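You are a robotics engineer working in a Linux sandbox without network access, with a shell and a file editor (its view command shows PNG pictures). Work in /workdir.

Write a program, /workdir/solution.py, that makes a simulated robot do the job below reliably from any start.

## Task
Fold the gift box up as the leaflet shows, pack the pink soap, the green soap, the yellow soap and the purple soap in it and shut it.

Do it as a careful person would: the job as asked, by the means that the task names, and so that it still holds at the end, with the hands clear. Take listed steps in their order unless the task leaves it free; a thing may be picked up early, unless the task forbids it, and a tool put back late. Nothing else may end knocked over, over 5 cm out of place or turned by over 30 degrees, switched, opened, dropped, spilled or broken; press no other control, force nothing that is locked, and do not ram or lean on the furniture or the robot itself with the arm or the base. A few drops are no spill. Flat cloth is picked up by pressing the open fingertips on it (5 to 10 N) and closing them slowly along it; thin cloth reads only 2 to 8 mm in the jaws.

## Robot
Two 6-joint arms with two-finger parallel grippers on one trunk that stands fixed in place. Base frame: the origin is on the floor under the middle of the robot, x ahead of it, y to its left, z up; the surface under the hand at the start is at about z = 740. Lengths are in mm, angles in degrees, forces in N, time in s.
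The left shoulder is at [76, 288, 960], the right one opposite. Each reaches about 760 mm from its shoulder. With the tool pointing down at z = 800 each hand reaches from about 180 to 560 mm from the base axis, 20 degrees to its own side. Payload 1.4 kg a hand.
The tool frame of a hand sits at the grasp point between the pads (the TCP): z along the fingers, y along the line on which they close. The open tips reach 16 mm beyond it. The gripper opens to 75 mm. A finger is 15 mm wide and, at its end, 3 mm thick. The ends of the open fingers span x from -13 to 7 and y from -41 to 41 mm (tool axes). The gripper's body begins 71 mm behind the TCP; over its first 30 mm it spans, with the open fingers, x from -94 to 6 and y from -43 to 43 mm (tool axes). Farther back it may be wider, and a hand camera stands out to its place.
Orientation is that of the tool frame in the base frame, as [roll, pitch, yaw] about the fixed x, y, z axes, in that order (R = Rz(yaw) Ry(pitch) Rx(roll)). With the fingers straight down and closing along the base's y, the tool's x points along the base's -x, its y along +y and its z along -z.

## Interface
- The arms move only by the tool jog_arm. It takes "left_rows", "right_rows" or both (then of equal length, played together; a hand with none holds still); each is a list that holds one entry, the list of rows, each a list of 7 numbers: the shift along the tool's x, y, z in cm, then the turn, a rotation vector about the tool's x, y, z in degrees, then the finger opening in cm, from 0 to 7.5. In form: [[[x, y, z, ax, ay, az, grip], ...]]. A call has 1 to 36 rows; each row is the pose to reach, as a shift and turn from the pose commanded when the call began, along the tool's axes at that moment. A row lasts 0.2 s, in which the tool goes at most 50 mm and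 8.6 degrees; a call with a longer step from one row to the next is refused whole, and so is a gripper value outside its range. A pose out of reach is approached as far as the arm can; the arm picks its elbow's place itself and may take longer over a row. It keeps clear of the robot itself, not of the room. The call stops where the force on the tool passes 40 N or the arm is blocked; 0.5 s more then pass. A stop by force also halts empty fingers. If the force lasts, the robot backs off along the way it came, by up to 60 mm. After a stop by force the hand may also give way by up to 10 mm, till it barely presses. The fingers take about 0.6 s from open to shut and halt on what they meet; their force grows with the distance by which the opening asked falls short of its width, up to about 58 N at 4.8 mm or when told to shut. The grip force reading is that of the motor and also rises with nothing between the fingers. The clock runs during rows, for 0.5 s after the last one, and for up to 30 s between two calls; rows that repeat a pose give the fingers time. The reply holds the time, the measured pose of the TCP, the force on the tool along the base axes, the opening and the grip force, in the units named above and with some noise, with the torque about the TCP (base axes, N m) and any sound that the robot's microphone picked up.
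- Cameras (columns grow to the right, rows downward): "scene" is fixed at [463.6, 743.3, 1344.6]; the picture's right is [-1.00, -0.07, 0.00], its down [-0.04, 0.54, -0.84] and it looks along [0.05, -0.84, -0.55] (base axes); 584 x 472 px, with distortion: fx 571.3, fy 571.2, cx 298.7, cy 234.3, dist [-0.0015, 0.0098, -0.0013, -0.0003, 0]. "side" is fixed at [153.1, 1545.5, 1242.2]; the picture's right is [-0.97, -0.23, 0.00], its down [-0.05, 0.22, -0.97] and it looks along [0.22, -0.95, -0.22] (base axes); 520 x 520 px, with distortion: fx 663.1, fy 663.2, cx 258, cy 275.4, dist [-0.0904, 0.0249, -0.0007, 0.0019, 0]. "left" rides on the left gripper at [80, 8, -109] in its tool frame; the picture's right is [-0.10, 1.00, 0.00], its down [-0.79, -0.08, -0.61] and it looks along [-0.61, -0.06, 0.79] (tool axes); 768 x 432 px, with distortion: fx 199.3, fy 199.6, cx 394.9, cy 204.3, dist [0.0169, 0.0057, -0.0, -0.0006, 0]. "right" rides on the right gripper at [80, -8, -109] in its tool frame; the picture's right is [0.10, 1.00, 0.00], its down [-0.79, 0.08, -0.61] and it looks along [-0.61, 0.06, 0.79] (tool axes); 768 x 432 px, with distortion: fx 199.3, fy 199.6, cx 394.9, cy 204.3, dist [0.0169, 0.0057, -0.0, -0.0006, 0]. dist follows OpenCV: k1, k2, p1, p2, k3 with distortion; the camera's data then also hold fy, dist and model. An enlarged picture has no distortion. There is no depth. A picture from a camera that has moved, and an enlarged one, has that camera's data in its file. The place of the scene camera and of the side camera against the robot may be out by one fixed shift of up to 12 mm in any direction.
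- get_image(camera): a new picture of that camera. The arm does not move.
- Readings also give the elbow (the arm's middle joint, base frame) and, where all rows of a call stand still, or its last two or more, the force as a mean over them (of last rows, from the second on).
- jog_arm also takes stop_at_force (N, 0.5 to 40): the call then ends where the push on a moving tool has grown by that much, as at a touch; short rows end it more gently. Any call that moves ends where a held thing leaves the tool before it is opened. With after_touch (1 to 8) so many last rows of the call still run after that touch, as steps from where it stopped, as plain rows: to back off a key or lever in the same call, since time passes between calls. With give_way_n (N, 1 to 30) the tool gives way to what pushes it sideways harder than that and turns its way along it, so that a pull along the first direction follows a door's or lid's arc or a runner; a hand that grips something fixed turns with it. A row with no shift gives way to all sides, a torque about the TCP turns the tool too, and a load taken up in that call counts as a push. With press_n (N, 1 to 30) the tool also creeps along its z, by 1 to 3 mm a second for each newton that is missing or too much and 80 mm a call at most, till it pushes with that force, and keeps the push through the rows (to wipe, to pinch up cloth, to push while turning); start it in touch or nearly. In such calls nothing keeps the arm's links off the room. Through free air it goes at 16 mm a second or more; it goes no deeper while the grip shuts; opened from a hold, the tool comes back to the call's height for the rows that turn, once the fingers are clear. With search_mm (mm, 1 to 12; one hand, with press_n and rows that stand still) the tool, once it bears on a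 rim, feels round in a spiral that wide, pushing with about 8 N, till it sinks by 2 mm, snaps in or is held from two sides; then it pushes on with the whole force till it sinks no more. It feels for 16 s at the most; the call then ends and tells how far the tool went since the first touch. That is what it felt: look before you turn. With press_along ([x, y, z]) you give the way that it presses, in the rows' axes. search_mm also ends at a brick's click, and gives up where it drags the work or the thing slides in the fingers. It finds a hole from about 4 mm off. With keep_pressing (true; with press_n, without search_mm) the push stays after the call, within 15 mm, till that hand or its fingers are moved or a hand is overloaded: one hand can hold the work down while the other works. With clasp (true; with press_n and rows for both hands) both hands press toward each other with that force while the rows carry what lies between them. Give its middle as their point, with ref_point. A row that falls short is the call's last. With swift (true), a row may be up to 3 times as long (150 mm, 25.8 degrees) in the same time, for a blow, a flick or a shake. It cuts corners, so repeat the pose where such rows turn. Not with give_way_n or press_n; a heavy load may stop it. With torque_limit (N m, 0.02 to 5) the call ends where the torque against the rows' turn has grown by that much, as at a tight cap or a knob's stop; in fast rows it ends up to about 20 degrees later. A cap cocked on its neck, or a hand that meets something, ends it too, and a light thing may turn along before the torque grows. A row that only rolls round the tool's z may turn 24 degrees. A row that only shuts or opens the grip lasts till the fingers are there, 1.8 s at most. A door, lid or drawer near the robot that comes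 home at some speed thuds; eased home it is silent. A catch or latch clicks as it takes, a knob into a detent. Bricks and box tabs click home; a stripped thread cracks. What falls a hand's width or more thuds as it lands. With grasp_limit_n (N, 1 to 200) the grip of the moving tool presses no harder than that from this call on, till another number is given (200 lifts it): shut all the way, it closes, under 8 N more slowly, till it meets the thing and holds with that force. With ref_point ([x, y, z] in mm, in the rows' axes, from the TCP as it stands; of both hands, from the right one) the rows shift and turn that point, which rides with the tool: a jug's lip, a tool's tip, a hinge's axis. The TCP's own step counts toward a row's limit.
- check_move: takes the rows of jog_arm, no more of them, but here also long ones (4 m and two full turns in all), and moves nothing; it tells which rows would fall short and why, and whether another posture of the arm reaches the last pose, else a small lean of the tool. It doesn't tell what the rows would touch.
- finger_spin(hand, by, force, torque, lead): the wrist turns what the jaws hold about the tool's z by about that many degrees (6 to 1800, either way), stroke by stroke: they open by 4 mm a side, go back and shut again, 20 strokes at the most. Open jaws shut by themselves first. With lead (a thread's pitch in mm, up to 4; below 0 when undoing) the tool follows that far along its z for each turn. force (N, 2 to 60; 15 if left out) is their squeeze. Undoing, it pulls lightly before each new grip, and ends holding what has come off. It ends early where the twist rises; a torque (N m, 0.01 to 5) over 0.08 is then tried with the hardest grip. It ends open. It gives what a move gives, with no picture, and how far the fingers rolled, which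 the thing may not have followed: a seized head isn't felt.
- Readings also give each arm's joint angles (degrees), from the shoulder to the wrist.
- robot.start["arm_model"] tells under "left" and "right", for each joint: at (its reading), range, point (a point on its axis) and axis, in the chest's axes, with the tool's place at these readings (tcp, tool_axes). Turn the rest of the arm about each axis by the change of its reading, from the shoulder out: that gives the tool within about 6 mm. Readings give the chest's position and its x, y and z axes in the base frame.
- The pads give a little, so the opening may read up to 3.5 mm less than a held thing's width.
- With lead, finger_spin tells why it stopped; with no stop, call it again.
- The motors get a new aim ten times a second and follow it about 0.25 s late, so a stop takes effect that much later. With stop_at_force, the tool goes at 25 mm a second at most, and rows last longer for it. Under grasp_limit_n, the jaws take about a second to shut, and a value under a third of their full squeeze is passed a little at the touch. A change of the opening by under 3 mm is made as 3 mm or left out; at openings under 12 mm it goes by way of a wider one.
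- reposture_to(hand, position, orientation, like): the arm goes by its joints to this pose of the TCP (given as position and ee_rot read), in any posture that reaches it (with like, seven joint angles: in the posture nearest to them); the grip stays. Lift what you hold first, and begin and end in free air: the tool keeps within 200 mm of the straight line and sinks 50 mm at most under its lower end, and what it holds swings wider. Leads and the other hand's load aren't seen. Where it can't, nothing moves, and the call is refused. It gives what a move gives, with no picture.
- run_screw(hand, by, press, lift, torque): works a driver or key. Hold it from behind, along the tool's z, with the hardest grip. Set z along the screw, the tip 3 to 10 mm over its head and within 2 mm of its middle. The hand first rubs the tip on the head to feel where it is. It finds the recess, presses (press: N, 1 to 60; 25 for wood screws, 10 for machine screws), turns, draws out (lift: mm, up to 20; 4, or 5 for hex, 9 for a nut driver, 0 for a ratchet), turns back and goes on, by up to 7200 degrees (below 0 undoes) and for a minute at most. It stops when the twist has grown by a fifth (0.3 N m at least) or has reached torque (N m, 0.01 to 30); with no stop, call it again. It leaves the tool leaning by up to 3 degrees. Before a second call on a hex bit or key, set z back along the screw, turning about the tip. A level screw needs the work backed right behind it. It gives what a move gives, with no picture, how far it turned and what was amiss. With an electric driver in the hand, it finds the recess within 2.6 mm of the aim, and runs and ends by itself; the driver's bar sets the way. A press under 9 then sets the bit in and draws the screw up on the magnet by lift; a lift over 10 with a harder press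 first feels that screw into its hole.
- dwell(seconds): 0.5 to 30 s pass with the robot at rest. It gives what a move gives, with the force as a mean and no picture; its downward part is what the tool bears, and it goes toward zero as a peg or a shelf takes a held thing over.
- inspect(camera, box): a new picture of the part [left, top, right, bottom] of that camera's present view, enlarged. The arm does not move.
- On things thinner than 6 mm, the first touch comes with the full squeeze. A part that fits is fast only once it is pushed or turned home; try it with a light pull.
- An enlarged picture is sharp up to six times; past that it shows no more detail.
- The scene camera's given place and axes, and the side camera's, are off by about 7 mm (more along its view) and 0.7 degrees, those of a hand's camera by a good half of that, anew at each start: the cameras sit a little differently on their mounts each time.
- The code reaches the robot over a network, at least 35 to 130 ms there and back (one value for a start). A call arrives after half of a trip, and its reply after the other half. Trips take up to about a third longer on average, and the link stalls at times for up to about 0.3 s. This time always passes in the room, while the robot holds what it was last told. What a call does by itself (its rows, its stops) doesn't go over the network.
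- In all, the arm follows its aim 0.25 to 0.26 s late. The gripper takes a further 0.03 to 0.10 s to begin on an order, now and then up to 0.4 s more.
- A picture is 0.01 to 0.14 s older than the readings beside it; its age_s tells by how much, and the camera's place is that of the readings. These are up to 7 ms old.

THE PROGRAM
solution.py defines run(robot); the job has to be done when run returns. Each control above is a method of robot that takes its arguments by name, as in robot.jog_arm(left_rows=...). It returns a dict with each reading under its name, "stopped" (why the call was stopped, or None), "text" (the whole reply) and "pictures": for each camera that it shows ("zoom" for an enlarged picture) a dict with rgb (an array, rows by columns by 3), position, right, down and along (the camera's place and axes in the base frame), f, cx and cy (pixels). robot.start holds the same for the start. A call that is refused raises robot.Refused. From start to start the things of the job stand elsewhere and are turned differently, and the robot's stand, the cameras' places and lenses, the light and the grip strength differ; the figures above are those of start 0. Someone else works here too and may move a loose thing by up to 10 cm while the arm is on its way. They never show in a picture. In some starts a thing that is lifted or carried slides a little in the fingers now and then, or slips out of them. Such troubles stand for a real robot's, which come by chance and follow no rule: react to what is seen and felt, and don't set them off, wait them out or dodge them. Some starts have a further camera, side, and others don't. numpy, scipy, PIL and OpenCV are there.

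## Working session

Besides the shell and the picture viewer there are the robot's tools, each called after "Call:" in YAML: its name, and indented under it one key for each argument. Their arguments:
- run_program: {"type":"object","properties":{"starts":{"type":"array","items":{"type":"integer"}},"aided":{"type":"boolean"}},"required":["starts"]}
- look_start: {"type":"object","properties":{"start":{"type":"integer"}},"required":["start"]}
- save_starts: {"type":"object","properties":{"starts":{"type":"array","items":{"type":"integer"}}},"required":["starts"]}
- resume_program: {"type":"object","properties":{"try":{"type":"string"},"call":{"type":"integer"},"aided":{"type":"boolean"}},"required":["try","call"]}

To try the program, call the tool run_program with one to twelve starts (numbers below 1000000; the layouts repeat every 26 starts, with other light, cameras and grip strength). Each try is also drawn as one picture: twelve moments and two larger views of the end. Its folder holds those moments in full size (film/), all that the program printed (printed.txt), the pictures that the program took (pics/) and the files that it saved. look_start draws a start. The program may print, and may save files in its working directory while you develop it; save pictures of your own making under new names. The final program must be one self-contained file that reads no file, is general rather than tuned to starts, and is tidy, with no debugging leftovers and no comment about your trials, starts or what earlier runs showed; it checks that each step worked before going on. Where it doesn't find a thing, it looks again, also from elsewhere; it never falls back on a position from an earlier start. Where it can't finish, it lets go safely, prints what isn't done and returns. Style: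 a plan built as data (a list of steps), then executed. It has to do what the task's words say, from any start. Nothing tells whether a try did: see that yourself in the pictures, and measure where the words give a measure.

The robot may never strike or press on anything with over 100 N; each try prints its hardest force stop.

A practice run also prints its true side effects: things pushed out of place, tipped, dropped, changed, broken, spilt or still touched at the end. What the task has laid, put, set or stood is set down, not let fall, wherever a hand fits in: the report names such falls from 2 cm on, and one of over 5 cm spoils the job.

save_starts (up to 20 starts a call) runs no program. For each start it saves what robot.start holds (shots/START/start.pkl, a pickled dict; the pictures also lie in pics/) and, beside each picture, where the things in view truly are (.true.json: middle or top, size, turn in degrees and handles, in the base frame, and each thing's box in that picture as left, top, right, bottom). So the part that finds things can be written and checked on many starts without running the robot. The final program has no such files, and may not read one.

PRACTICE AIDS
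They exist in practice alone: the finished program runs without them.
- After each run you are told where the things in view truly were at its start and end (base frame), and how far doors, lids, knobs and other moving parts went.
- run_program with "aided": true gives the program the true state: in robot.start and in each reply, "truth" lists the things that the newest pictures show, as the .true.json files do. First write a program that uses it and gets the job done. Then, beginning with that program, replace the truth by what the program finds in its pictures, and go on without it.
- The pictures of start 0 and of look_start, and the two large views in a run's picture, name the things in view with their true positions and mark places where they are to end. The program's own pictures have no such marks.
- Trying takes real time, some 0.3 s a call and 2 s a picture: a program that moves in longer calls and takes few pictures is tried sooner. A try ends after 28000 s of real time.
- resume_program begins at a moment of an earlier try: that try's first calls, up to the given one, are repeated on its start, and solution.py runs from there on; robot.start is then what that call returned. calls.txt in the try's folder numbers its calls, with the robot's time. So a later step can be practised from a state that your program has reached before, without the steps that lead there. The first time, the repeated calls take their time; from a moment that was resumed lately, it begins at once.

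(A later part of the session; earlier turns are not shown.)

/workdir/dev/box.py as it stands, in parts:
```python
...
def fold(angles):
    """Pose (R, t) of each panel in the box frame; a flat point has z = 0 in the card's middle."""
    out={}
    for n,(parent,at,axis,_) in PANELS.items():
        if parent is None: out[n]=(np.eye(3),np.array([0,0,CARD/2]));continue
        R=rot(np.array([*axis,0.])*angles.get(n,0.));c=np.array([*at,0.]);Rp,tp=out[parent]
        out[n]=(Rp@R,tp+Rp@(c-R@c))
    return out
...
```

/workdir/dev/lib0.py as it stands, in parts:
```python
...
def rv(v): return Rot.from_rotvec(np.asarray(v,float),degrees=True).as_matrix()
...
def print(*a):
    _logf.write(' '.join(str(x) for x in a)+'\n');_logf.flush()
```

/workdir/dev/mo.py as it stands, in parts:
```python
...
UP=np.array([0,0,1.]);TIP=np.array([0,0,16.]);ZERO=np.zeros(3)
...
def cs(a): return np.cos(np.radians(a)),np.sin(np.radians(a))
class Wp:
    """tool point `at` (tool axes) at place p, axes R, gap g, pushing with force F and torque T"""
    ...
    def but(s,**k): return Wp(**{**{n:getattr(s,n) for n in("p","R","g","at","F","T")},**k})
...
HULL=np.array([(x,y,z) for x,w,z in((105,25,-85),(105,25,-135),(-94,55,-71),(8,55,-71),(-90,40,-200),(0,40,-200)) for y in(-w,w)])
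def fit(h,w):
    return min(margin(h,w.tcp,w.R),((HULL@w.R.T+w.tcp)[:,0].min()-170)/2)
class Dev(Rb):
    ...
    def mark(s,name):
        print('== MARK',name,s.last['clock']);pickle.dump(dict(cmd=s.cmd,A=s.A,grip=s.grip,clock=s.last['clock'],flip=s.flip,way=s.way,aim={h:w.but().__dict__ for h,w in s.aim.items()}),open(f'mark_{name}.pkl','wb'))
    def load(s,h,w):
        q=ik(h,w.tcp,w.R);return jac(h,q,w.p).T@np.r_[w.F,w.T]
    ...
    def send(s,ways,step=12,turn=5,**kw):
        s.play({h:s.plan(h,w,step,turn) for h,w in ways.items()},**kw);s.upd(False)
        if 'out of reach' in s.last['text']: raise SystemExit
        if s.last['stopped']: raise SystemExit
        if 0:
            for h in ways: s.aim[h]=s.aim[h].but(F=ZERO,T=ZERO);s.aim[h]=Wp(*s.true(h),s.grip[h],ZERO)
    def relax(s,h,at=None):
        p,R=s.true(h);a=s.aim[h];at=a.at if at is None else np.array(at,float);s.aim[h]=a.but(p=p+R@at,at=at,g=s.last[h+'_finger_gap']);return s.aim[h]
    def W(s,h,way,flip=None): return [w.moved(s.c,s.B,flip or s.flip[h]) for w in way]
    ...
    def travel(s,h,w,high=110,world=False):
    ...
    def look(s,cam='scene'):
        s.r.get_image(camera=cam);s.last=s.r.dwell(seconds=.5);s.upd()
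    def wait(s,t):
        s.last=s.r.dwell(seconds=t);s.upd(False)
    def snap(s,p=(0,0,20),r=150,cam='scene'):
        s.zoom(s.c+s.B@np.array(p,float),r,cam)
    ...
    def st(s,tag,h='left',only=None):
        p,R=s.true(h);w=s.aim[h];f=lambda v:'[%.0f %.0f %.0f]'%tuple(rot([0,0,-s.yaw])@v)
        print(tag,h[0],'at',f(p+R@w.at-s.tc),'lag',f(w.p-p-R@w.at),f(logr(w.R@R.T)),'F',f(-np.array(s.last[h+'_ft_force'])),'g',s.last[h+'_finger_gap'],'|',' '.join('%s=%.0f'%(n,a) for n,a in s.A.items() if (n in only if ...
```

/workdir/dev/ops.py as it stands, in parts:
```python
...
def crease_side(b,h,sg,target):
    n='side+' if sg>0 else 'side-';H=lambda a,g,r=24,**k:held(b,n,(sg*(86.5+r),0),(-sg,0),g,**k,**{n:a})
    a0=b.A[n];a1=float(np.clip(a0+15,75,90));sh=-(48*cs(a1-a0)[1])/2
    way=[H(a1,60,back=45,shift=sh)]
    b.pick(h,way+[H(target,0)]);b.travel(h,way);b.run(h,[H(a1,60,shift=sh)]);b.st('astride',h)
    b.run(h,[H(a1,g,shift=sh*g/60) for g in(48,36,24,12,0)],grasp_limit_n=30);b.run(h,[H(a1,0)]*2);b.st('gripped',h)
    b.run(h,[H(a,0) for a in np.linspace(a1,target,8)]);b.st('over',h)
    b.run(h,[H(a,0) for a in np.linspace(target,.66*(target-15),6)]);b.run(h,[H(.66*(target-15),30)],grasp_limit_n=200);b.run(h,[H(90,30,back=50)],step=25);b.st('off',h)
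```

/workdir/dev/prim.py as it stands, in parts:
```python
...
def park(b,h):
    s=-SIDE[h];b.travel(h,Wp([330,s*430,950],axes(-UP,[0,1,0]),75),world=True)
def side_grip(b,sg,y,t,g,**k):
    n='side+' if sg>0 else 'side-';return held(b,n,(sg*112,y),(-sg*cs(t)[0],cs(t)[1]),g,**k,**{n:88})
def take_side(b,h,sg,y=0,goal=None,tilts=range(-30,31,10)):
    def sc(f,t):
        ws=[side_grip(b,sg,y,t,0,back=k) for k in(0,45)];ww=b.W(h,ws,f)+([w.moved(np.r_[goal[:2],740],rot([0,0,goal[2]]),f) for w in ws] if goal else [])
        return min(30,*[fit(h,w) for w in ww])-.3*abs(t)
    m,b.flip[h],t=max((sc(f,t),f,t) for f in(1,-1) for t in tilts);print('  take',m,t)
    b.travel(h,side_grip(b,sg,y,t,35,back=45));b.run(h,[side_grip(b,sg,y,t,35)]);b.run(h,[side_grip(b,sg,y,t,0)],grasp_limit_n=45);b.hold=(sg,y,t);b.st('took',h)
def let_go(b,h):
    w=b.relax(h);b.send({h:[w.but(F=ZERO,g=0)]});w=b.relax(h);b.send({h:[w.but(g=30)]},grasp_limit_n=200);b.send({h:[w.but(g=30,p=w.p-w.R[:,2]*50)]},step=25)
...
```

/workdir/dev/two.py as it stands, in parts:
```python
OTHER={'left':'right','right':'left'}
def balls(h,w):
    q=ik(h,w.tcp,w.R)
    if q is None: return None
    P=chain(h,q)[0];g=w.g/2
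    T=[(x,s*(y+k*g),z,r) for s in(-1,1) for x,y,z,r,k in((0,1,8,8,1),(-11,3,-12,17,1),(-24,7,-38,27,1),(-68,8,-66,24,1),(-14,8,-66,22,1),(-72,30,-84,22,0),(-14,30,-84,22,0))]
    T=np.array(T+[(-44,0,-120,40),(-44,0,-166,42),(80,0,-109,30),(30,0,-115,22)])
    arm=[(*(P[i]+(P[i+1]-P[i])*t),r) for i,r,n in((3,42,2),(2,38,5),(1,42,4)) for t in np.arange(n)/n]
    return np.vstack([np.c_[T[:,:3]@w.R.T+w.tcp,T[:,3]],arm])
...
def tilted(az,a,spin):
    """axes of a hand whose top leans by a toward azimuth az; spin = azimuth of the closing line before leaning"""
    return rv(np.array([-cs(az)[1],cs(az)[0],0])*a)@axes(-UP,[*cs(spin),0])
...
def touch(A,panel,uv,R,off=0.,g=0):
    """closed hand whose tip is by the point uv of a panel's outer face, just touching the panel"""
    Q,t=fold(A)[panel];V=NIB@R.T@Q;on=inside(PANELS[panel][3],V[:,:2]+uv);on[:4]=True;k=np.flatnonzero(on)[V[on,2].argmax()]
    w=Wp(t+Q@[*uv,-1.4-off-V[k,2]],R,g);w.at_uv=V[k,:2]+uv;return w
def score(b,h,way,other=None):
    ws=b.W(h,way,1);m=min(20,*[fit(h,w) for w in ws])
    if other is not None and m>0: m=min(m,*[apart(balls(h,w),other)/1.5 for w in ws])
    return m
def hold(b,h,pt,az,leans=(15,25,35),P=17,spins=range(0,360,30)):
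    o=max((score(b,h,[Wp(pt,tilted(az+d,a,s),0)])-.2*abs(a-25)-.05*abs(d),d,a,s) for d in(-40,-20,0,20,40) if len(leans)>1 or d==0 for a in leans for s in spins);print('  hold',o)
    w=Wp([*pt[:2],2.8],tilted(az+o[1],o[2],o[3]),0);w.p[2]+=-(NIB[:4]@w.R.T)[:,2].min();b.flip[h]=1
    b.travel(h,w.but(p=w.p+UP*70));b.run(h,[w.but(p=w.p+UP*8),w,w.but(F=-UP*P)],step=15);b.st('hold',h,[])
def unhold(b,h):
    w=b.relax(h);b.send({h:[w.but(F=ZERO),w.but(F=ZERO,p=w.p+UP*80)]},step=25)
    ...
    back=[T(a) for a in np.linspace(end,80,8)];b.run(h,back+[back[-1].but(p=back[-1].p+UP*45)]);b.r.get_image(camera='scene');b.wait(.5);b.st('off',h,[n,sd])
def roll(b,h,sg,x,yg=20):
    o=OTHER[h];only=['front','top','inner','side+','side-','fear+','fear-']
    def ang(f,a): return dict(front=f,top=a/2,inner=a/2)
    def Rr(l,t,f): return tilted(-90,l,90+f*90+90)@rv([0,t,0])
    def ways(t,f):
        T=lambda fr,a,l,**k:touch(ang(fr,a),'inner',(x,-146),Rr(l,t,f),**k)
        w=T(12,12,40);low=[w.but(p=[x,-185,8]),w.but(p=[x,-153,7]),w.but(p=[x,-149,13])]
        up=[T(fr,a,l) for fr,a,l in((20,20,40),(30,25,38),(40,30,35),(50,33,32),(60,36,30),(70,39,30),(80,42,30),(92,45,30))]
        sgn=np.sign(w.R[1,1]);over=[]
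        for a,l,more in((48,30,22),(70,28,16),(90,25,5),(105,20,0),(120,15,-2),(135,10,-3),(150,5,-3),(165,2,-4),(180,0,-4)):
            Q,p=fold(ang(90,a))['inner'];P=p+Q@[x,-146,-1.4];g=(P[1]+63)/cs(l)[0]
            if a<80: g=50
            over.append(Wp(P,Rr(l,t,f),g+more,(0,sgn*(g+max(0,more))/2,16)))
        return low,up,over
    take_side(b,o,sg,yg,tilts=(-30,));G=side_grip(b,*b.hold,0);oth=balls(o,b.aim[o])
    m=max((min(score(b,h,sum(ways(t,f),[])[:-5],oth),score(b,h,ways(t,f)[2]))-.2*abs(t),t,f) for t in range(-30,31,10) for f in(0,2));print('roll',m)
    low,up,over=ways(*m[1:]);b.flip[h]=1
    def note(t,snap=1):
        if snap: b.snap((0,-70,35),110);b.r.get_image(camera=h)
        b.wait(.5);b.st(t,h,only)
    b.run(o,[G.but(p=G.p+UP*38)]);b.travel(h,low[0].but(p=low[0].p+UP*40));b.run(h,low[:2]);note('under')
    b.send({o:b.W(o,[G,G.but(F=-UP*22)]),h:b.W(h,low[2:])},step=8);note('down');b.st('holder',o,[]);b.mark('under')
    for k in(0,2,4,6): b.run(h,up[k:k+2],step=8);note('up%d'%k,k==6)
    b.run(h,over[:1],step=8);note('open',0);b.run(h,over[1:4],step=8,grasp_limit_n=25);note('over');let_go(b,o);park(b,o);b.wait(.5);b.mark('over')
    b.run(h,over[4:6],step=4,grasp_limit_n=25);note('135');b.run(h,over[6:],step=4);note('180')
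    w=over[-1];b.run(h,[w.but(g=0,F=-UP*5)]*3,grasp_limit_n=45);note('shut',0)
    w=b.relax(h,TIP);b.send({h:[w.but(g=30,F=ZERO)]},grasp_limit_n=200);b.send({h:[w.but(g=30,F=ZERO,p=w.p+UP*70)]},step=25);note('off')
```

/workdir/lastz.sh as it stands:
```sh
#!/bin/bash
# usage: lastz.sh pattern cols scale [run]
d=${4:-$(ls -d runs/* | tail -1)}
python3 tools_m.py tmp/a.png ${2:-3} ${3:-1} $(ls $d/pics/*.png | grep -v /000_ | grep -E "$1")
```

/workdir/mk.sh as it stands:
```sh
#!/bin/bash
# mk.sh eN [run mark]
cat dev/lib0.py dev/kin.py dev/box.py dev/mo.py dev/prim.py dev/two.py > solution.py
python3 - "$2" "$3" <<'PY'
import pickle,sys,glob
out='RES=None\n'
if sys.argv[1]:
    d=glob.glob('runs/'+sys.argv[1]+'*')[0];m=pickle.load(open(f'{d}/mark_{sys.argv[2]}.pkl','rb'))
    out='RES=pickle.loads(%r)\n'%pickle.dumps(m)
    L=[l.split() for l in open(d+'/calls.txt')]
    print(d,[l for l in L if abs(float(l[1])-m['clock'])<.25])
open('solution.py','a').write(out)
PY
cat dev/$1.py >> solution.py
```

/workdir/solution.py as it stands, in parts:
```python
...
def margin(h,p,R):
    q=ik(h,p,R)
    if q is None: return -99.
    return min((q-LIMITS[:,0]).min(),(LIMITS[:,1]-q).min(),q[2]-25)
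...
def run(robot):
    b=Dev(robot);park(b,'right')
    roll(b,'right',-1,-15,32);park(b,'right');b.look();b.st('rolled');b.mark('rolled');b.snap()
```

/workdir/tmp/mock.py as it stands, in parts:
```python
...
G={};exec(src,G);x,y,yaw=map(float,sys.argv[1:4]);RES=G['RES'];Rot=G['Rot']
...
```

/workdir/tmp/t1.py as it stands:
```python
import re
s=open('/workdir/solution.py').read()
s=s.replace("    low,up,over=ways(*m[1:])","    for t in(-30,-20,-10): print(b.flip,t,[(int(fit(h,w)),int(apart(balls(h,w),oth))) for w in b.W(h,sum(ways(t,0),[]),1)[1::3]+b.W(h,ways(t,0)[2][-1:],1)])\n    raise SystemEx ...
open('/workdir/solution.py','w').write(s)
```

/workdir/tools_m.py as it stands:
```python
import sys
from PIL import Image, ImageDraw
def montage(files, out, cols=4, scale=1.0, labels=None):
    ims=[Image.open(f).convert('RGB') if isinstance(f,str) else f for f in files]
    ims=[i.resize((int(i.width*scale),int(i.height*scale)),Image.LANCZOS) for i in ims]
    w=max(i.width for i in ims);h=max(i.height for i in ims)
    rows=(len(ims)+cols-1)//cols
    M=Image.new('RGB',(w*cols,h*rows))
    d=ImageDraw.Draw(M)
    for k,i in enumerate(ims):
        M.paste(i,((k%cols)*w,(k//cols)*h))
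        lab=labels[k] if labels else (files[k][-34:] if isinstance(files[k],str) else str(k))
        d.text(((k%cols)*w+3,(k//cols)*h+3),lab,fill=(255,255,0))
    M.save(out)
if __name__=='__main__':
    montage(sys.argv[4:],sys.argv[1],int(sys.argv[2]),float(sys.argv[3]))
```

View /workdir/tmp/a.png

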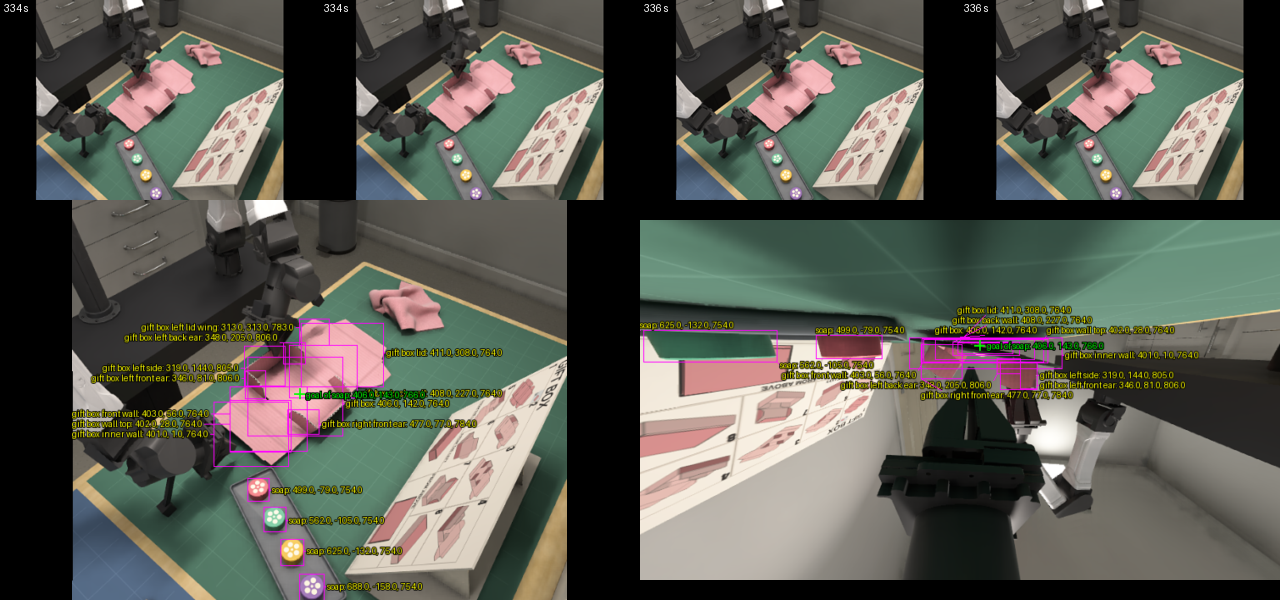

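```bash
cd /workdir; sed -i 's/tilted(-90,l,90+f\*90+90)/tilted(-90,l,90+f*90)/' dev/two.py; python3 - <<'E'
s=open('dev/mo.py').read()
s=s.replace("    return min(margin(h,w.tcp,w.R),((HULL@w.R.T+w.tcp)[:,0].min()-170)/2)","    V=HULL@w.R.T+w.tcp;return min(margin(h,w.tcp,w.R),(V[:,0].min()-170)/2,V[:,2].min()-755)")
open('dev/mo.py','w').write(s)
E
./mk.sh e9 037 ears;python3 tmp/t1.py; python3 tmp/mock.py 404 141 -1; sed -i "s/'right',-1,-15,32/'right',1,0,0/" solution.py;  python3 tmp/mock.py 404 141 -1; ./mk.sh e9 037 ears
```

```text
runs/037_start22 [['159', '313.3', 's', 'dwell']]
EXIT
  take 21.0 -30
roll (18.0, -10, 0)
{'left': 1, 'right': 1} -30 [(2, 163), (24, 136), (24, 88), (25, 39), (25, 31), (25, 11), (25, 9), (25, 9)]
{'left': 1, 'right': 1} -20 [(17, 168), (32, 141), (32, 93), (33, 45), (33, 38), (33, 19), (33, 18), (33, 18)]
{'left': 1, 'right': 1} -10 [(21, 174), (42, 144), (43, 95), (43, 53), (43, 45), (41, 28), (27, 20), (27, 20)]

EXIT
  take 21.0 -30
roll (np.float64(-1.6639598724299325), -20, 0)
{'left': -1, 'right': 1} -30 [(2, 153), (32, 120), (32, 73), (32, 36), (32, 22), (33, 10), (33, 8), (33, 8)]
{'left': -1, 'right': 1} -20 [(17, 149), (39, 115), (40, 67), (40, 28), (40, 10), (41, -4), (38, -9), (38, -9)]
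{'left': -1, 'right': 1} -10 [(21, 140), (50, 110), (50, 61), (51, 20), (51, 2), (36, -16), (20, -17), (20, -17)]

runs/037_start22 [['159', '313.3', 's', 'dwell']]
```

Call:
resume_program:
  try: "037_start22"
  call: 159
  aided: true

```text
start 22: the program ran to its end; ended at 379 s after 48 calls; force stops 0; side effects: rounds tray was pushed out of place; gift box inner is still touched; picture: runs/044_start22/film.png
truly, at the start (base frame, mm): gift box middle [401.0, 130.0, 741.0], turned -90.0 degrees; soap middle [421.0, -88.0, 754.0], turned 79.0 degrees; gift box inside top [403.0, 130.0, 743.0], turned -90.0 degrees; soap middle [488.0, -101.0, 754.0], turned 119.0 degrees; soap middle [554.0, -113.0, 754.0], turned 159.0 degrees; soap middle [621.0, -126.0, 754.0], turned -161.0 degrees; gift box front wall middle [316.0, 130.0, 741.0], turned to -0.0 degrees (shut 90.0, open 0.0); gift box left front ear middle [314.0, 241.0, 741.0], turned to -0.0 degrees (shut 90.0, open 0.0); gift box left side middle [402.0, 241.0, 741.0], turned to -0.0 degrees (shut 90.0, open 0.0); gift box wall top middle [288.0, 130.0, 741.0], turned to -0.0 degrees (shut 90.0, open 0.0); gift box inner wall middle [261.0, 130.0, 741.0], turned to -0.0 degrees (shut 90.0, open 0.0); gift box back wall middle [487.0, 130.0, 741.0], turned to -0.0 degrees (shut 90.0, open 0.0); gift box left back ear middle [487.0, 240.0, 741.0], turned to 0.0 degrees (shut 90.0, open 0.0); gift box right front ear middle [314.0, 20.0, 741.0], turned to -0.0 degrees (shut 90.0, open 0.0); gift box right side middle [401.0, 19.0, 741.0], turned to -0.0 degrees (shut 90.0, open 0.0); soap tray middle [521.0, -107.0, 745.0], turned -101.0 degrees
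truly, at the end (base frame, mm): gift box middle [406.0, 153.0, 741.0], turned 0.0 degrees; soap middle [505.0, -79.0, 754.0], turned 66.0 degrees; gift box inside top [406.0, 155.0, 743.0], turned 0.0 degrees; soap middle [568.0, -107.0, 754.0], turned 106.0 degrees; soap middle [630.0, -134.0, 754.0], turned 146.0 degrees; soap middle [693.0, -161.0, 754.0], turned -174.0 degrees; gift box wall top middle [406.0, 93.0, 789.0], turned to 93.8 degrees (shut 90.0, open 0.0); gift box inner wall middle [406.0, 120.0, 785.0], turned to 7.9 degrees (shut 90.0, open 0.0); gift box front wall middle [406.0, 90.0, 766.0], turned to 88.2 degrees (shut 90.0, open 0.0); gift box left front ear middle [348.0, 95.0, 766.0], turned to 91.5 degrees (shut 90.0, open 0.0); gift box right front ear middle [463.0, 101.0, 765.0], turned to 102.2 degrees (shut 90.0, open 0.0); gift box left side middle [319.0, 153.0, 766.0], turned to 89.6 degrees (shut 90.0, open 0.0); gift box right side middle [492.0, 153.0, 766.0], turned to 91.6 degrees (shut 90.0, open 0.0); gift box left back ear middle [345.0, 220.0, 766.0], turned to 71.4 degrees (shut 90.0, open 0.0); gift box right back ear middle [465.0, 213.0, 765.0], turned to 84.6 degrees (shut 90.0, open 0.0); gift box back wall middle [406.0, 239.0, 741.0], turned to -0.0 degrees (shut 90.0, open 0.0)
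truly, parts that move: gift box front wall turns from 90 (shut) to 0 (open) degrees: -0 at the start, -0 to 91 on the way, 88.2 at the end; gift box left front ear turns from 90 (shut) to 0 (open) degrees: -0 at the start, -0 to 100.8 on the way, 91.5 at the end; gift box left side turns from 90 (shut) to 0 (open) degrees: -0 at the start, -0 to 89.6 on the way, 89.6 at the end; gift box wall top turns from 90 (shut) to 0 (open) degrees: -0 at the start, -0.3 to 93.8 on the way, 93.8 at the end; gift box inner wall turns from 90 (shut) to 0 (open) degrees: -0 at the start, -0.1 to 12.1 on the way, 7.9 at the end; gift box back wall turns from 90 (shut) to 0 (open) degrees: -0 at the start, -0.4 to 0.1 on the way, -0 at the end; gift box left back ear turns from 90 (shut) to 0 (open) degrees: 0 at the start, 0 to 82.1 on the way, 71.4 at the end; gift box right front ear turns from 90 (shut) to 0 (open) degrees: -0 at the start, -0 to 112.9 on the way, 102.2 at the end
```

```bash
cd /workdir; d=$(ls -d runs/* | tail -1); echo $d; cat $d/log.txt; ./lastz.sh zoom 4 0.55
```

```text
runs/044_start22
  take 21.0 -30
took l at [-93 39 28] lag [-3 2 -1] [1 1 0] F [-0 -1 -3] g 2.0 | side+=68 side-=86 fear+=82 fear-=82 bear+=85 bear-=71 | 412 130 -2 
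roll (18.0, -10, 0)
under r at [-14 -158 3] lag [-2 7 4] [1 0 1] F [2 3 -0] g 0.0 | front=1 top=-0 inner=-0 side+=68 side-=78 fear+=82 fear-=82 | 405 139 -1 10
down r at [-11 -157 7] lag [-2 8 6] [2 -0 1] F [0 3 2] g 0.0 | front=6 top=4 inner=3 side+=68 side-=89 fear+=82 fear-=82 | 402 141 -1 
holder l at [-94 37 25] lag [8 -5 2] [-1 -2 -1] F [0 -5 -28] g 2.0 | front=6 top=4 inner=3 side+=68 side-=89 fear+=82 fear-=82 bear+=85 bear-=71 | 402 141 -1 
== MARK under 341.1
up0 r at [-11 -145 41] lag [-2 14 10] [3 -0 1] F [-0 4 2] g 0.0 | front=21 top=10 inner=9 side+=68 side-=89 fear+=82 fear-=82 | 402 141 -1 
up2 r at [-12 -115 69] lag [-1 12 4] [2 -0 1] F [1 3 -2] g 0.0 | front=45 top=12 inner=11 side+=68 side-=88 fear+=82 fear-=85 | 402 141 -1 
up4 r at [-13 -82 77] lag [-0 10 5] [2 -0 0] F [2 4 -1] g 0.0 | front=72 top=7 inner=5 side+=68 side-=89 fear+=82 fear-=88 | 402 141 -1 
up6 r at [-11 -53 75] lag [-2 16 3] [3 -1 1] F [2 6 -4] g 0.0 | front=91 top=13 inner=9 side+=68 side-=89 fear+=94 fear-=91 | 402 141 -1 
open r at [-13 -42 80] lag [-2 4 -3] [0 -0 0] F [-1 1 -2] g 72.0 | front=91 top=26 inner=12 side+=69 side-=89 fear+=99 fear-=101 | 403 142 0 
over r at [-12 -32 61] lag [-2 4 -14] [-0 -0 0] F [1 4 -5] g 38.0 | front=91 top=62 inner=12 side+=79 side-=89 fear+=113 fear-=98 | 403 142 0 
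== MARK over 370.0
135 r at [-12 -33 59] lag [-5 -11 -27] [-3 1 -0] F [2 3 -5] g 27.2 | front=91 top=69 inner=10 side+=82 side-=87 fear+=110 fear-=93 | 406 152 0 
180 r at [-10 -43 56] lag [-8 -23 -36] [-6 2 -0] F [2 2 -6] g 5.8 | front=90 top=76 inner=8 side+=85 side-=87 fear+=109 fear-=94 | 406 153 0 
shut r at [-10 -41 51] lag [-8 -24 -31] [-5 2 -0] F [2 2 -12] g 0.0 | front=88 top=94 inner=8 side+=92 side-=90 fear+=102 fear-=92 | 406 153 0 
UNREACHABLE right [393.5 107.  805.8] [49.5 76.2 20.6 76.8 97.7 50. ]
```

View /workdir/tmp/a.png

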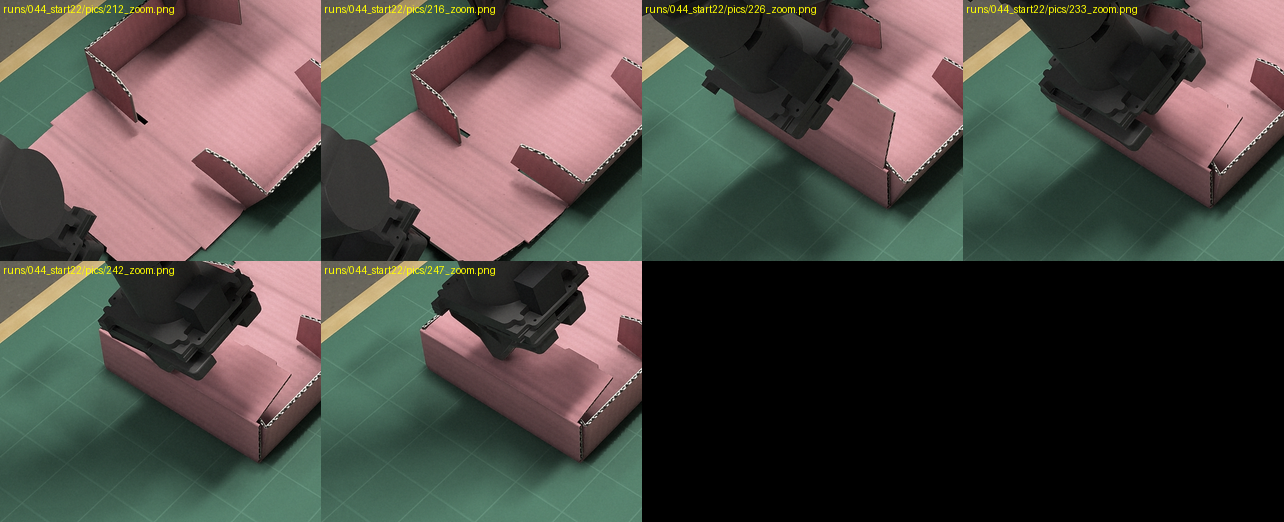

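```bash
cd /workdir
python3 - <<'E'
s=open('dev/two.py').read()
a=s.index('def roll')
s=s[:a]+'''def nudge(b,h,sg):
    n='side+' if sg>0 else 'side-';oth=balls(OTHER[h],b.aim[OTHER[h]])
    def way(R): return [touch({n:b.A[n]},n,(sg*120,10),R,off=10),touch({n:93},n,(sg*120,10),R).but(F=[-sg*3,0,0]),touch({n:70},n,(sg*120,10),R,off=6)]
    o=max((score(b,h,way(tilted(az,a,s)),oth)-.1*a,az,a,s) for a in(0,12,24) for az in range(0,360,45) for s in range(0,360,45));ws=way(tilted(*o[1:]));b.flip[h]=1
    b.travel(h,ws[0].but(p=ws[0].p+UP*45));b.run(h,ws[:2],step=6);b.st('pushed',h,[n]);b.run(h,[ws[2],ws[2].but(p=ws[2].p+UP*45)],step=8);b.st('off',h,[n])
def roll(b,h,sg,x,yg=20):
    o=OTHER[h];only=['front','top','inner','side+','side-','fear+','fear-']
    def ang(f,a): t=min(max(a/2,a-11),90);return dict(front=f,top=t,inner=a-t)
    def Rr(l,t,f): return tilted(-90,l,90+f*90)@rv([0,t,0])
    def ways(t,f):
        def T(fr,a,l,F): return touch(ang(fr,a),'inner',(x,-146),Rr(l,t,f)).but(F=F*fold(ang(fr,a))['inner'][0][:,2])
        w=T(12,12,40,0);low=[w.but(p=[x,-183,10]),w.but(p=[x,-153,9]),w.but(p=[x,-149,14],F=[0,1,1])]
        up=[T(*v) for v in((20,20,40,2.5),(30,21,38,2.5),(40,22,35,2.5),(50,22,32,2.5),(60,22,30,2.5),(70,22,30,2.5),(80,22,30,3),(91,24,30,5.5))]
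        sgn=np.sign(w.R[1,1]);over=[]
        for a,l,more in((40,30,15),(65,28,15),(90,25,18),(105,20,6),(120,15,0),(135,10,-3),(150,5,-3),(165,2,-4),(180,0,-4)):
            Q,p=fold(ang(90,a))['inner'];P=p+Q@[x,-146,-1.4];g=(P[1]+63)/cs(l)[0];F=7*Q[:,2]
            if a<80: g=45
            if a>100: F=np.array([0,0,-7.])
            over.append(Wp(P,Rr(l,t,f),g+more,(0,sgn*(g+max(0,more))/2,16),F))
        return low,up,over
    take_side(b,o,sg,yg,tilts=(-30,));G=side_grip(b,*b.hold,0);oth=balls(o,b.aim[o])
    m=max((score(b,h,sum(ways(t,f),[]),oth)-.2*abs(t),t,f) for t in range(-30,31,10) for f in(0,2));print('roll',m)
    low,up,over=ways(*m[1:]);b.flip[h]=1
    def note(t,snap=1):
        if snap: b.snap((0,-50,35),110);b.r.get_image(camera=h)
        b.wait(.5);b.st(t,h,only)
    b.run(o,[G.but(p=G.p+UP*38)]);b.travel(h,low[0].but(p=low[0].p+UP*40));b.run(h,low[:2]);note('under',0)
    b.send({o:b.W(o,[G,G.but(F=-UP*20)]),h:b.W(h,low[2:])},step=8);note('down',0)
    b.run(h,up,step=8);note('up');b.mark('up')
    b.run(h,over[:1],step=8);note('open',0);b.run(h,over[1:3],step=8,grasp_limit_n=25);note('90')
    b.run(h,over[3:5],step=4);note('120',0);b.run(h,over[5:7],step=4);note('150');b.run(h,over[7:],step=4);note('180')
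    w=over[-1];b.run(h,[w.but(g=0)]*3,grasp_limit_n=45);note('shut',0)
    w=b.relax(h,TIP);b.send({h:[w.but(g=30,F=ZERO)]},grasp_limit_n=200);note('opened',0);b.send({h:[w.but(g=30,F=ZERO,p=w.p-w.R[:,2]*45)]},step=25);let_go(b,o);note('off')
'''
open('dev/two.py','w').write(s)
s=open('dev/prim.py').read()
s=s.replace("def side_grip(b,sg,y,t,g,**k):","def side_grip(b,sg,y,t,g,a=88,**k):").replace("**{n:88})","**{n:a})")
s=s.replace("b.travel(h,side_grip(b,sg,y,t,35,back=45));b.run(h,[side_grip(b,sg,y,t,35)]);b.run(h,[side_grip(b,sg,y,t,0)],grasp_limit_n=45)","a=b.A['side+' if sg>0 else 'side-'];b.travel(h,side_grip(b,sg,y,t,35,a,back=45));b.run(h,[side_grip(b,sg,y,t,35,a)]);b.run(h,[side_grip(b,sg,y,t,0,a)]*4+[side_grip(b,sg,y,t,0)],grasp_limit_n=45)")
open('dev/prim.py','w').write(s)
E
cat > dev/e9.py <<'E'
def run(robot):
    b=Dev(robot);hold(b,'right',(0,-130,0),-120);nudge(b,'left',1);unhold(b,'right');b.look()
    roll(b,'right',-1,-15,22);park(b,'right');b.look();b.st('rolled');b.mark('rolled');b.snap()
E
./mk.sh e9 037 ears; python3 tmp/mock.py 404 141 -1
```

```text
runs/037_start22 [['159', '313.3', 's', 'dwell']]
  hold (20.0, 0, 25, 210)
  take 21.0 -30
roll (np.float64(4.982529236453369), -10, 0)
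== MARK up 0
== MARK rolled 0
```

Call:
resume_program:
  try: "037_start22"
  call: 159
  aided: true

```text
start 22: the program ran to its end; ended at 397 s after 55 calls; force stops 0; side effects: rounds tray was pushed out of place; picture: runs/045_start22/film.png
truly, at the start (base frame, mm): gift box middle [401.0, 130.0, 741.0], turned -90.0 degrees; soap middle [421.0, -88.0, 754.0], turned 79.0 degrees; gift box inside top [403.0, 130.0, 743.0], turned -90.0 degrees; soap middle [488.0, -101.0, 754.0], turned 119.0 degrees; soap middle [554.0, -113.0, 754.0], turned 159.0 degrees; soap middle [621.0, -126.0, 754.0], turned -161.0 degrees; gift box front wall middle [316.0, 130.0, 741.0], turned to -0.0 degrees (shut 90.0, open 0.0); gift box left front ear middle [314.0, 241.0, 741.0], turned to -0.0 degrees (shut 90.0, open 0.0); gift box left side middle [402.0, 241.0, 741.0], turned to -0.0 degrees (shut 90.0, open 0.0); gift box wall top middle [288.0, 130.0, 741.0], turned to -0.0 degrees (shut 90.0, open 0.0); gift box inner wall middle [261.0, 130.0, 741.0], turned to -0.0 degrees (shut 90.0, open 0.0); gift box back wall middle [487.0, 130.0, 741.0], turned to -0.0 degrees (shut 90.0, open 0.0); gift box left back ear middle [487.0, 240.0, 741.0], turned to 0.0 degrees (shut 90.0, open 0.0); gift box right front ear middle [314.0, 20.0, 741.0], turned to -0.0 degrees (shut 90.0, open 0.0); gift box right side middle [401.0, 19.0, 741.0], turned to -0.0 degrees (shut 90.0, open 0.0); soap tray middle [521.0, -107.0, 745.0], turned -101.0 degrees
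truly, at the end (base frame, mm): gift box middle [406.0, 147.0, 742.0], turned -1.0 degrees; soap middle [499.0, -79.0, 754.0], turned 67.0 degrees; gift box inside top [406.0, 149.0, 743.0], turned -1.0 degrees; soap middle [562.0, -105.0, 754.0], turned 107.0 degrees; soap middle [624.0, -131.0, 754.0], turned 147.0 degrees; soap middle [687.0, -157.0, 754.0], turned -173.0 degrees; gift box left back ear middle [347.0, 210.0, 766.0], turned to 82.0 degrees (shut 90.0, open 0.0); gift box left side middle [319.0, 149.0, 766.0], turned to 88.4 degrees (shut 90.0, open 0.0); gift box back wall middle [408.0, 233.0, 742.0], turned to 0.1 degrees (shut 90.0, open 0.0); gift box left front ear middle [347.0, 90.0, 766.0], turned to 89.9 degrees (shut 90.0, open 0.0); gift box left lid wing middle [310.0, 318.0, 742.0], turned to 0.3 degrees (shut 90.0, open 0.0); gift box wall top middle [405.0, 89.0, 791.0], turned to 73.6 degrees (shut 90.0, open 0.0); gift box inner wall middle [405.0, 92.0, 768.0], turned to 105.2 degrees (shut 90.0, open 0.0); gift box front wall middle [404.0, 85.0, 766.0], turned to 89.7 degrees (shut 90.0, open 0.0); gift box right back ear middle [468.0, 206.0, 766.0], turned to 84.9 degrees (shut 90.0, open 0.0); gift box lid middle [410.0, 313.0, 742.0], turned to -0.1 degrees (shut 90.0, open 0.0)
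truly, parts that move: gift box front wall turns from 90 (shut) to 0 (open) degrees: -0 at the start, -1.1 to 90.6 on the way, 89.7 at the end; gift box left front ear turns from 90 (shut) to 0 (open) degrees: -0 at the start, -0 to 92 on the way, 89.9 at the end; gift box left side turns from 90 (shut) to 0 (open) degrees: -0 at the start, -0 to 88.8 on the way, 88.4 at the end; gift box wall top turns from 90 (shut) to 0 (open) degrees: -0 at the start, -0.3 to 88 on the way, 73.6 at the end; gift box inner wall turns from 90 (shut) to 0 (open) degrees: -0 at the start, -0 to 107.9 on the way, 105.2 at the end; gift box back wall turns from 90 (shut) to 0 (open) degrees: -0 at the start, -0.3 to 0.5 on the way, 0.1 at the end; gift box left back ear turns from 90 (shut) to 0 (open) degrees: 0 at the start, 0 to 82.1 on the way, 82 at the end; gift box right front ear turns from 90 (shut) to 0 (open) degrees: -0 at the start, -0 to 95.1 on the way, 89.6 at the end
```

```bash
cd /workdir; d=$(ls -d runs/* | tail -1); echo $d; cat $d/log.txt; ./lastz.sh zoom 3 0.7
```

```text
runs/045_start22
  hold (20.0, 0, 25, 210)
hold r at [-3 -129 5] lag [3 -1 -0] [-0 -0 -0] F [2 1 -20] g 0.0 | side+=68 side-=70 fear+=82 fear-=82 bear+=85 bear-=82 | 404 141 -1 
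pushed l at [91 9 30] lag [2 1 5] [0 -0 0] F [-9 0 2] g 0.0 | side+=92 | 404 141 -1 2
off l at [119 9 71] lag [-1 1 -0] [0 0 0] F [1 -0 1] g 0.0 | side+=79 | 404 141 -1 
  take 21.0 -30
took l at [-92 21 27] lag [-1 -0 0] [-0 0 -0] F [3 0 0] g 2.0 | side+=79 side-=87 fear+=82 fear-=82 bear+=85 bear-=82 | 411 141 -2 
roll (np.float64(4.982529236453369), -10, 0)
under r at [-14 -158 7] lag [-1 2 2] [0 -0 0] F [0 2 -0] g 0.0 | front=-1 top=0 inner=0 side+=79 side-=76 fear+=82 fear-=82 | 408 144 -2 11
down r at [-13 -156 12] lag [-3 1 2] [0 0 0] F [-0 2 1] g 0.0 | front=9 top=5 inner=4 side+=79 side-=88 fear+=82 fear-=82 | 406 148 -1 
up r at [-15 -50 87] lag [-0 -6 -2] [-1 0 -0] F [1 5 -2] g 0.0 | front=91 top=12 inner=10 side+=78 side-=88 fear+=92 fear-=90 | 406 148 -1 
== MARK up 364.3
open r at [-17 -32 86] lag [1 -15 -7] [-3 1 -1] F [-0 1 -4] g 60.2 | front=91 top=30 inner=14 side+=78 side-=88 fear+=95 fear-=92 | 406 148 -1 
90 r at [-15 -27 49] lag [-0 -4 3] [-1 0 0] F [0 -0 -4] g 60.4 | front=84 top=83 inner=24 side+=88 side-=88 fear+=89 fear-=89 | 406 148 -1 
120 r at [-16 -32 30] lag [1 -3 6] [-1 -0 0] F [1 0 -5] g 35.2 | front=88 top=87 inner=52 side+=89 side-=89 fear+=89 fear-=89 | 406 148 -1 
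150 r at [-18 -42 15] lag [2 -3 9] [-1 -1 0] F [1 2 -4] g 21.2 | front=89 top=88 inner=75 side+=89 side-=89 fear+=90 fear-=90 | 406 148 -1 
180 r at [-19 -53 14] lag [3 -7 6] [-1 -1 0] F [2 3 -4] g 10.6 | front=90 top=70 inner=107 side+=88 side-=88 fear+=90 fear-=90 | 406 148 -1 
shut r at [-18 -54 14] lag [2 -5 6] [-1 -1 0] F [-2 -2 -7] g 8.4 | front=90 top=72 inner=108 side+=88 side-=88 fear+=90 fear-=90 | 406 147 -1 
opened r at [-18 -58 10] lag [0 0 3] [0 -0 0] F [-2 -1 -0] g 29.6 | front=90 top=74 inner=105 side+=88 side-=88 fear+=90 fear-=90 | 406 147 -1 
off r at [-25 -57 58] lag [-0 -2 0] [-0 -0 0] F [0 -1 1] g 29.6 | front=90 top=74 inner=105 side+=88 side-=88 fear+=90 fear-=90 | 406 147 -1 
rolled l at [-93 48 70] lag [-0 -1 -1] [0 0 -0] F [-0 -0 0] g 29.8 | front=90 top=74 inner=105 side+=88 side-=88 fear+=90 fear-=90 bear+=85 bear-=82 | 406 147 -1 
== MARK rolled 396.9
```

```bash
cd /workdir; python3 - <<'E'
import pickle
H=pickle.load(open('runs/045_start22/hist.pkl','rb'))
print(H[-8][1].keys())
for c,r in H[-12:]:
    print(r['clock'],[l for l in r['text'].split('\n') if not l.startswith(('clock','left','right','chest'))],{k:v for k,v in r.items() if 'sound' in k})
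E
tail -30 runs/045*/calls.txt | tr '\n' ';'; cat runs/045*/printed.txt | tail -5
```

```text
dict_keys(['stopped', 'text', 'clock', 'left_position', 'left_ee_rot', 'left_ft_force', 'left_wrist_torque', 'left_finger_gap', 'left_finger_force', 'left_joint angles', 'left_elbow', 'right_position', 'right_ee_rot', 'right_ft_force', 'right_wrist_torque', 'right_finger_gap', 'right_finger_force', 'right_joint angles', 'right_elbow', "right joints allow a turn about the tool's z of", 'chest position', 'chest axes', 'truth'])
366.4 [] {}
369.0 [] {}
372.3 [] {}
375.0 [] {}
378.1 [] {}
380.8 [] {}
383.1 [] {}
385.3 [] {}
386.6 [] {}
387.8 [] {}
388.9 [] {}
395.6 [] {}
185 367.5 s dwell;186 369.0 s jog_arm;187 369.1 s inspect;188 369.2 s get_image;189 370.4 s dwell;190 372.3 s jog_arm;191 373.4 s dwell;192 375.0 s jog_arm;193 375.2 s inspect;194 375.3 s get_image;195 376.5 s dwell;196 378.1 s jog_arm;197 378.3 s inspect;198 378.4 s get_image;199 379.6 s dwell;200 380.8 s jog_arm;201 382.0 s dwell;202 383.1 s jog_arm;203 384.2 s dwell;204 385.3 s jog_arm;205 386.6 s jog_arm;206 387.8 s jog_arm;207 388.9 s jog_arm;208 389.0 s inspect;209 389.1 s get_image;210 390.3 s dwell;211 395.6 s jog_arm;212 395.7 s get_image;213 396.9 s dwell;214 397.0 s inspect;
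```

View /workdir/tmp/a.png

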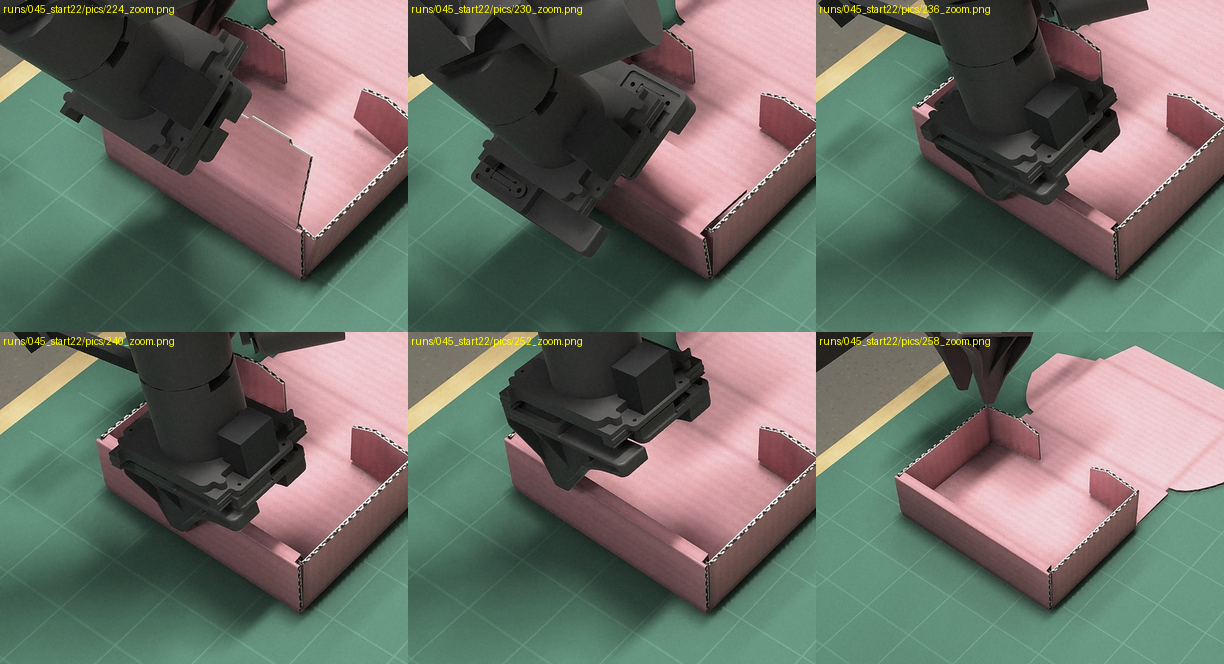

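```bash
cd /workdir
cat > dev/e10.py <<'E'
def run(robot):
    b=Dev(robot);h='left';only=['front','top','inner'];b.flip[h]=1
    o=max((score(b,h,[Wp([0,-56,52],tilted(90,5,s),0)]),s) for s in(0,180));R=tilted(90,5,o[1])
    for x in(0,):
        b.travel(h,Wp([x,-56,90],R,0));b.run(h,[Wp([x,-56,53],R,0)]);b.st('on',h,only)
        for P in(5,10,15,22):
            b.run(h,[Wp([x,-56,51],R,0,F=-UP*P)]);b.st('P%d'%P,h,only)
        print(b.last['text'])
        b.run(h,[Wp([x,-56,53],R,0),Wp([x,-56,100],R,0)]);b.st('off',h,only)
    b.look(h);b.snap((0,-55,20),90);b.wait(.5);b.mark('pressed')
E
./mk.sh e10 045 rolled; python3 tmp/mock.py 406 147 -1
```

```text
runs/045_start22 [['213', '396.9', 's', 'dwell'], ['214', '397.0', 's', 'inspect']]
clock
== MARK pressed 0
```

Call:
resume_program:
  try: "045_start22"
  call: 213
  aided: true

```text
start 22: the program ran to its end; ended at 411 s after 14 calls; force stops 0; side effects: rounds tray was pushed out of place; picture: runs/046_start22/film.png
truly, at the start (base frame, mm): gift box middle [401.0, 130.0, 741.0], turned -90.0 degrees; soap middle [421.0, -88.0, 754.0], turned 79.0 degrees; gift box inside top [403.0, 130.0, 743.0], turned -90.0 degrees; soap middle [488.0, -101.0, 754.0], turned 119.0 degrees; soap middle [554.0, -113.0, 754.0], turned 159.0 degrees; soap middle [621.0, -126.0, 754.0], turned -161.0 degrees; gift box front wall middle [316.0, 130.0, 741.0], turned to -0.0 degrees (shut 90.0, open 0.0); gift box left front ear middle [314.0, 241.0, 741.0], turned to -0.0 degrees (shut 90.0, open 0.0); gift box left side middle [402.0, 241.0, 741.0], turned to -0.0 degrees (shut 90.0, open 0.0); gift box wall top middle [288.0, 130.0, 741.0], turned to -0.0 degrees (shut 90.0, open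 0.0); gift box inner wall middle [261.0, 130.0, 741.0], turned to -0.0 degrees (shut 90.0, open 0.0); gift box back wall middle [487.0, 130.0, 741.0], turned to -0.0 degrees (shut 90.0, open 0.0); gift box left back ear middle [487.0, 240.0, 741.0], turned to 0.0 degrees (shut 90.0, open 0.0); gift box right front ear middle [314.0, 20.0, 741.0], turned to -0.0 degrees (shut 90.0, open 0.0); gift box right side middle [401.0, 19.0, 741.0], turned to -0.0 degrees (shut 90.0, open 0.0); soap tray middle [521.0, -107.0, 745.0], turned -101.0 degrees
truly, at the end (base frame, mm): gift box middle [406.0, 147.0, 742.0], turned -1.0 degrees; soap middle [499.0, -79.0, 754.0], turned 67.0 degrees; gift box inside top [406.0, 149.0, 743.0], turned -1.0 degrees; soap middle [562.0, -105.0, 754.0], turned 107.0 degrees; soap middle [624.0, -131.0, 754.0], turned 147.0 degrees; soap middle [687.0, -157.0, 754.0], turned -173.0 degrees; gift box wall top middle [405.0, 89.0, 790.0], turned to 90.4 degrees (shut 90.0, open 0.0); gift box inner wall middle [405.0, 92.0, 766.0], turned to 88.7 degrees (shut 90.0, open 0.0); gift box front wall middle [404.0, 85.0, 766.0], turned to 89.4 degrees (shut 90.0, open 0.0); gift box right front ear middle [462.0, 87.0, 766.0], turned to 89.6 degrees (shut 90.0, open 0.0); gift box left front ear middle [347.0, 90.0, 766.0], turned to 89.6 degrees (shut 90.0, open 0.0); gift box right side middle [493.0, 145.0, 766.0], turned to 89.3 degrees (shut 90.0, open 0.0); gift box left side middle [319.0, 149.0, 766.0], turned to 89.3 degrees (shut 90.0, open 0.0); gift box right back ear middle [467.0, 206.0, 766.0], turned to 84.9 degrees (shut 90.0, open 0.0); gift box left back ear middle [347.0, 210.0, 766.0], turned to 82.0 degrees (shut 90.0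, open 0.0); gift box back wall middle [408.0, 233.0, 742.0], turned to 0.1 degrees (shut 90.0, open 0.0)
truly, parts that move: gift box front wall turns from 90 (shut) to 0 (open) degrees: -0 at the start, -1.1 to 90.6 on the way, 89.4 at the end; gift box left front ear turns from 90 (shut) to 0 (open) degrees: -0 at the start, -0 to 92 on the way, 89.6 at the end; gift box left side turns from 90 (shut) to 0 (open) degrees: -0 at the start, -0 to 89.3 on the way, 89.3 at the end; gift box wall top turns from 90 (shut) to 0 (open) degrees: -0 at the start, -0.3 to 90.4 on the way, 90.4 at the end; gift box inner wall turns from 90 (shut) to 0 (open) degrees: -0 at the start, -0 to 107.9 on the way, 88.7 at the end; gift box back wall turns from 90 (shut) to 0 (open) degrees: -0 at the start, -0.3 to 0.5 on the way, 0.1 at the end; gift box left back ear turns from 90 (shut) to 0 (open) degrees: 0 at the start, 0 to 82.1 on the way, 82 at the end; gift box right front ear turns from 90 (shut) to 0 (open) degrees: -0 at the start, -0 to 95.1 on the way, 89.6 at the end
```

```bash
cd /workdir; d=$(ls -d runs/* | tail -1); echo $d; cut -c1-200 $d/log.txt | grep -v '^left_\|^right_\|^chest'
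```

```text
runs/046_start22
on l at [-2 -57 53] lag [2 1 -0] [-0 -0 0] F [0 0 -2] g 0.0 | front=90 top=75 inner=104 | 406 147 -1 
P5 l at [-2 -57 53] lag [2 1 -2] [0 -0 0] F [-0 -0 -8] g 0.0 | front=90 top=79 inner=100 | 406 147 -1 
TEXT heard: click, click
P10 l at [-2 -56 53] lag [2 0 -2] [0 -0 -0] F [1 -1 -12] g 0.0 | front=90 top=81 inner=98 | 406 147 -1 
P15 l at [-1 -57 52] lag [1 1 -1] [0 -0 -0] F [-1 1 -16] g 0.0 | front=90 top=81 inner=98 | 406 147 -1 
P22 l at [-2 -56 51] lag [2 0 -0] [-0 -0 0] F [2 -1 -24] g 0.0 | front=90 top=90 inner=89 | 406 147 -1 
clock: 405.5
left joints allow a turn about the tool's z of: [60.0, -180.0]
off l at [-0 -56 99] lag [0 0 1] [-0 0 0] F [-0 0 2] g 0.0 | front=89 top=90 inner=89 | 406 147 -1 
== MARK pressed 410.5
```

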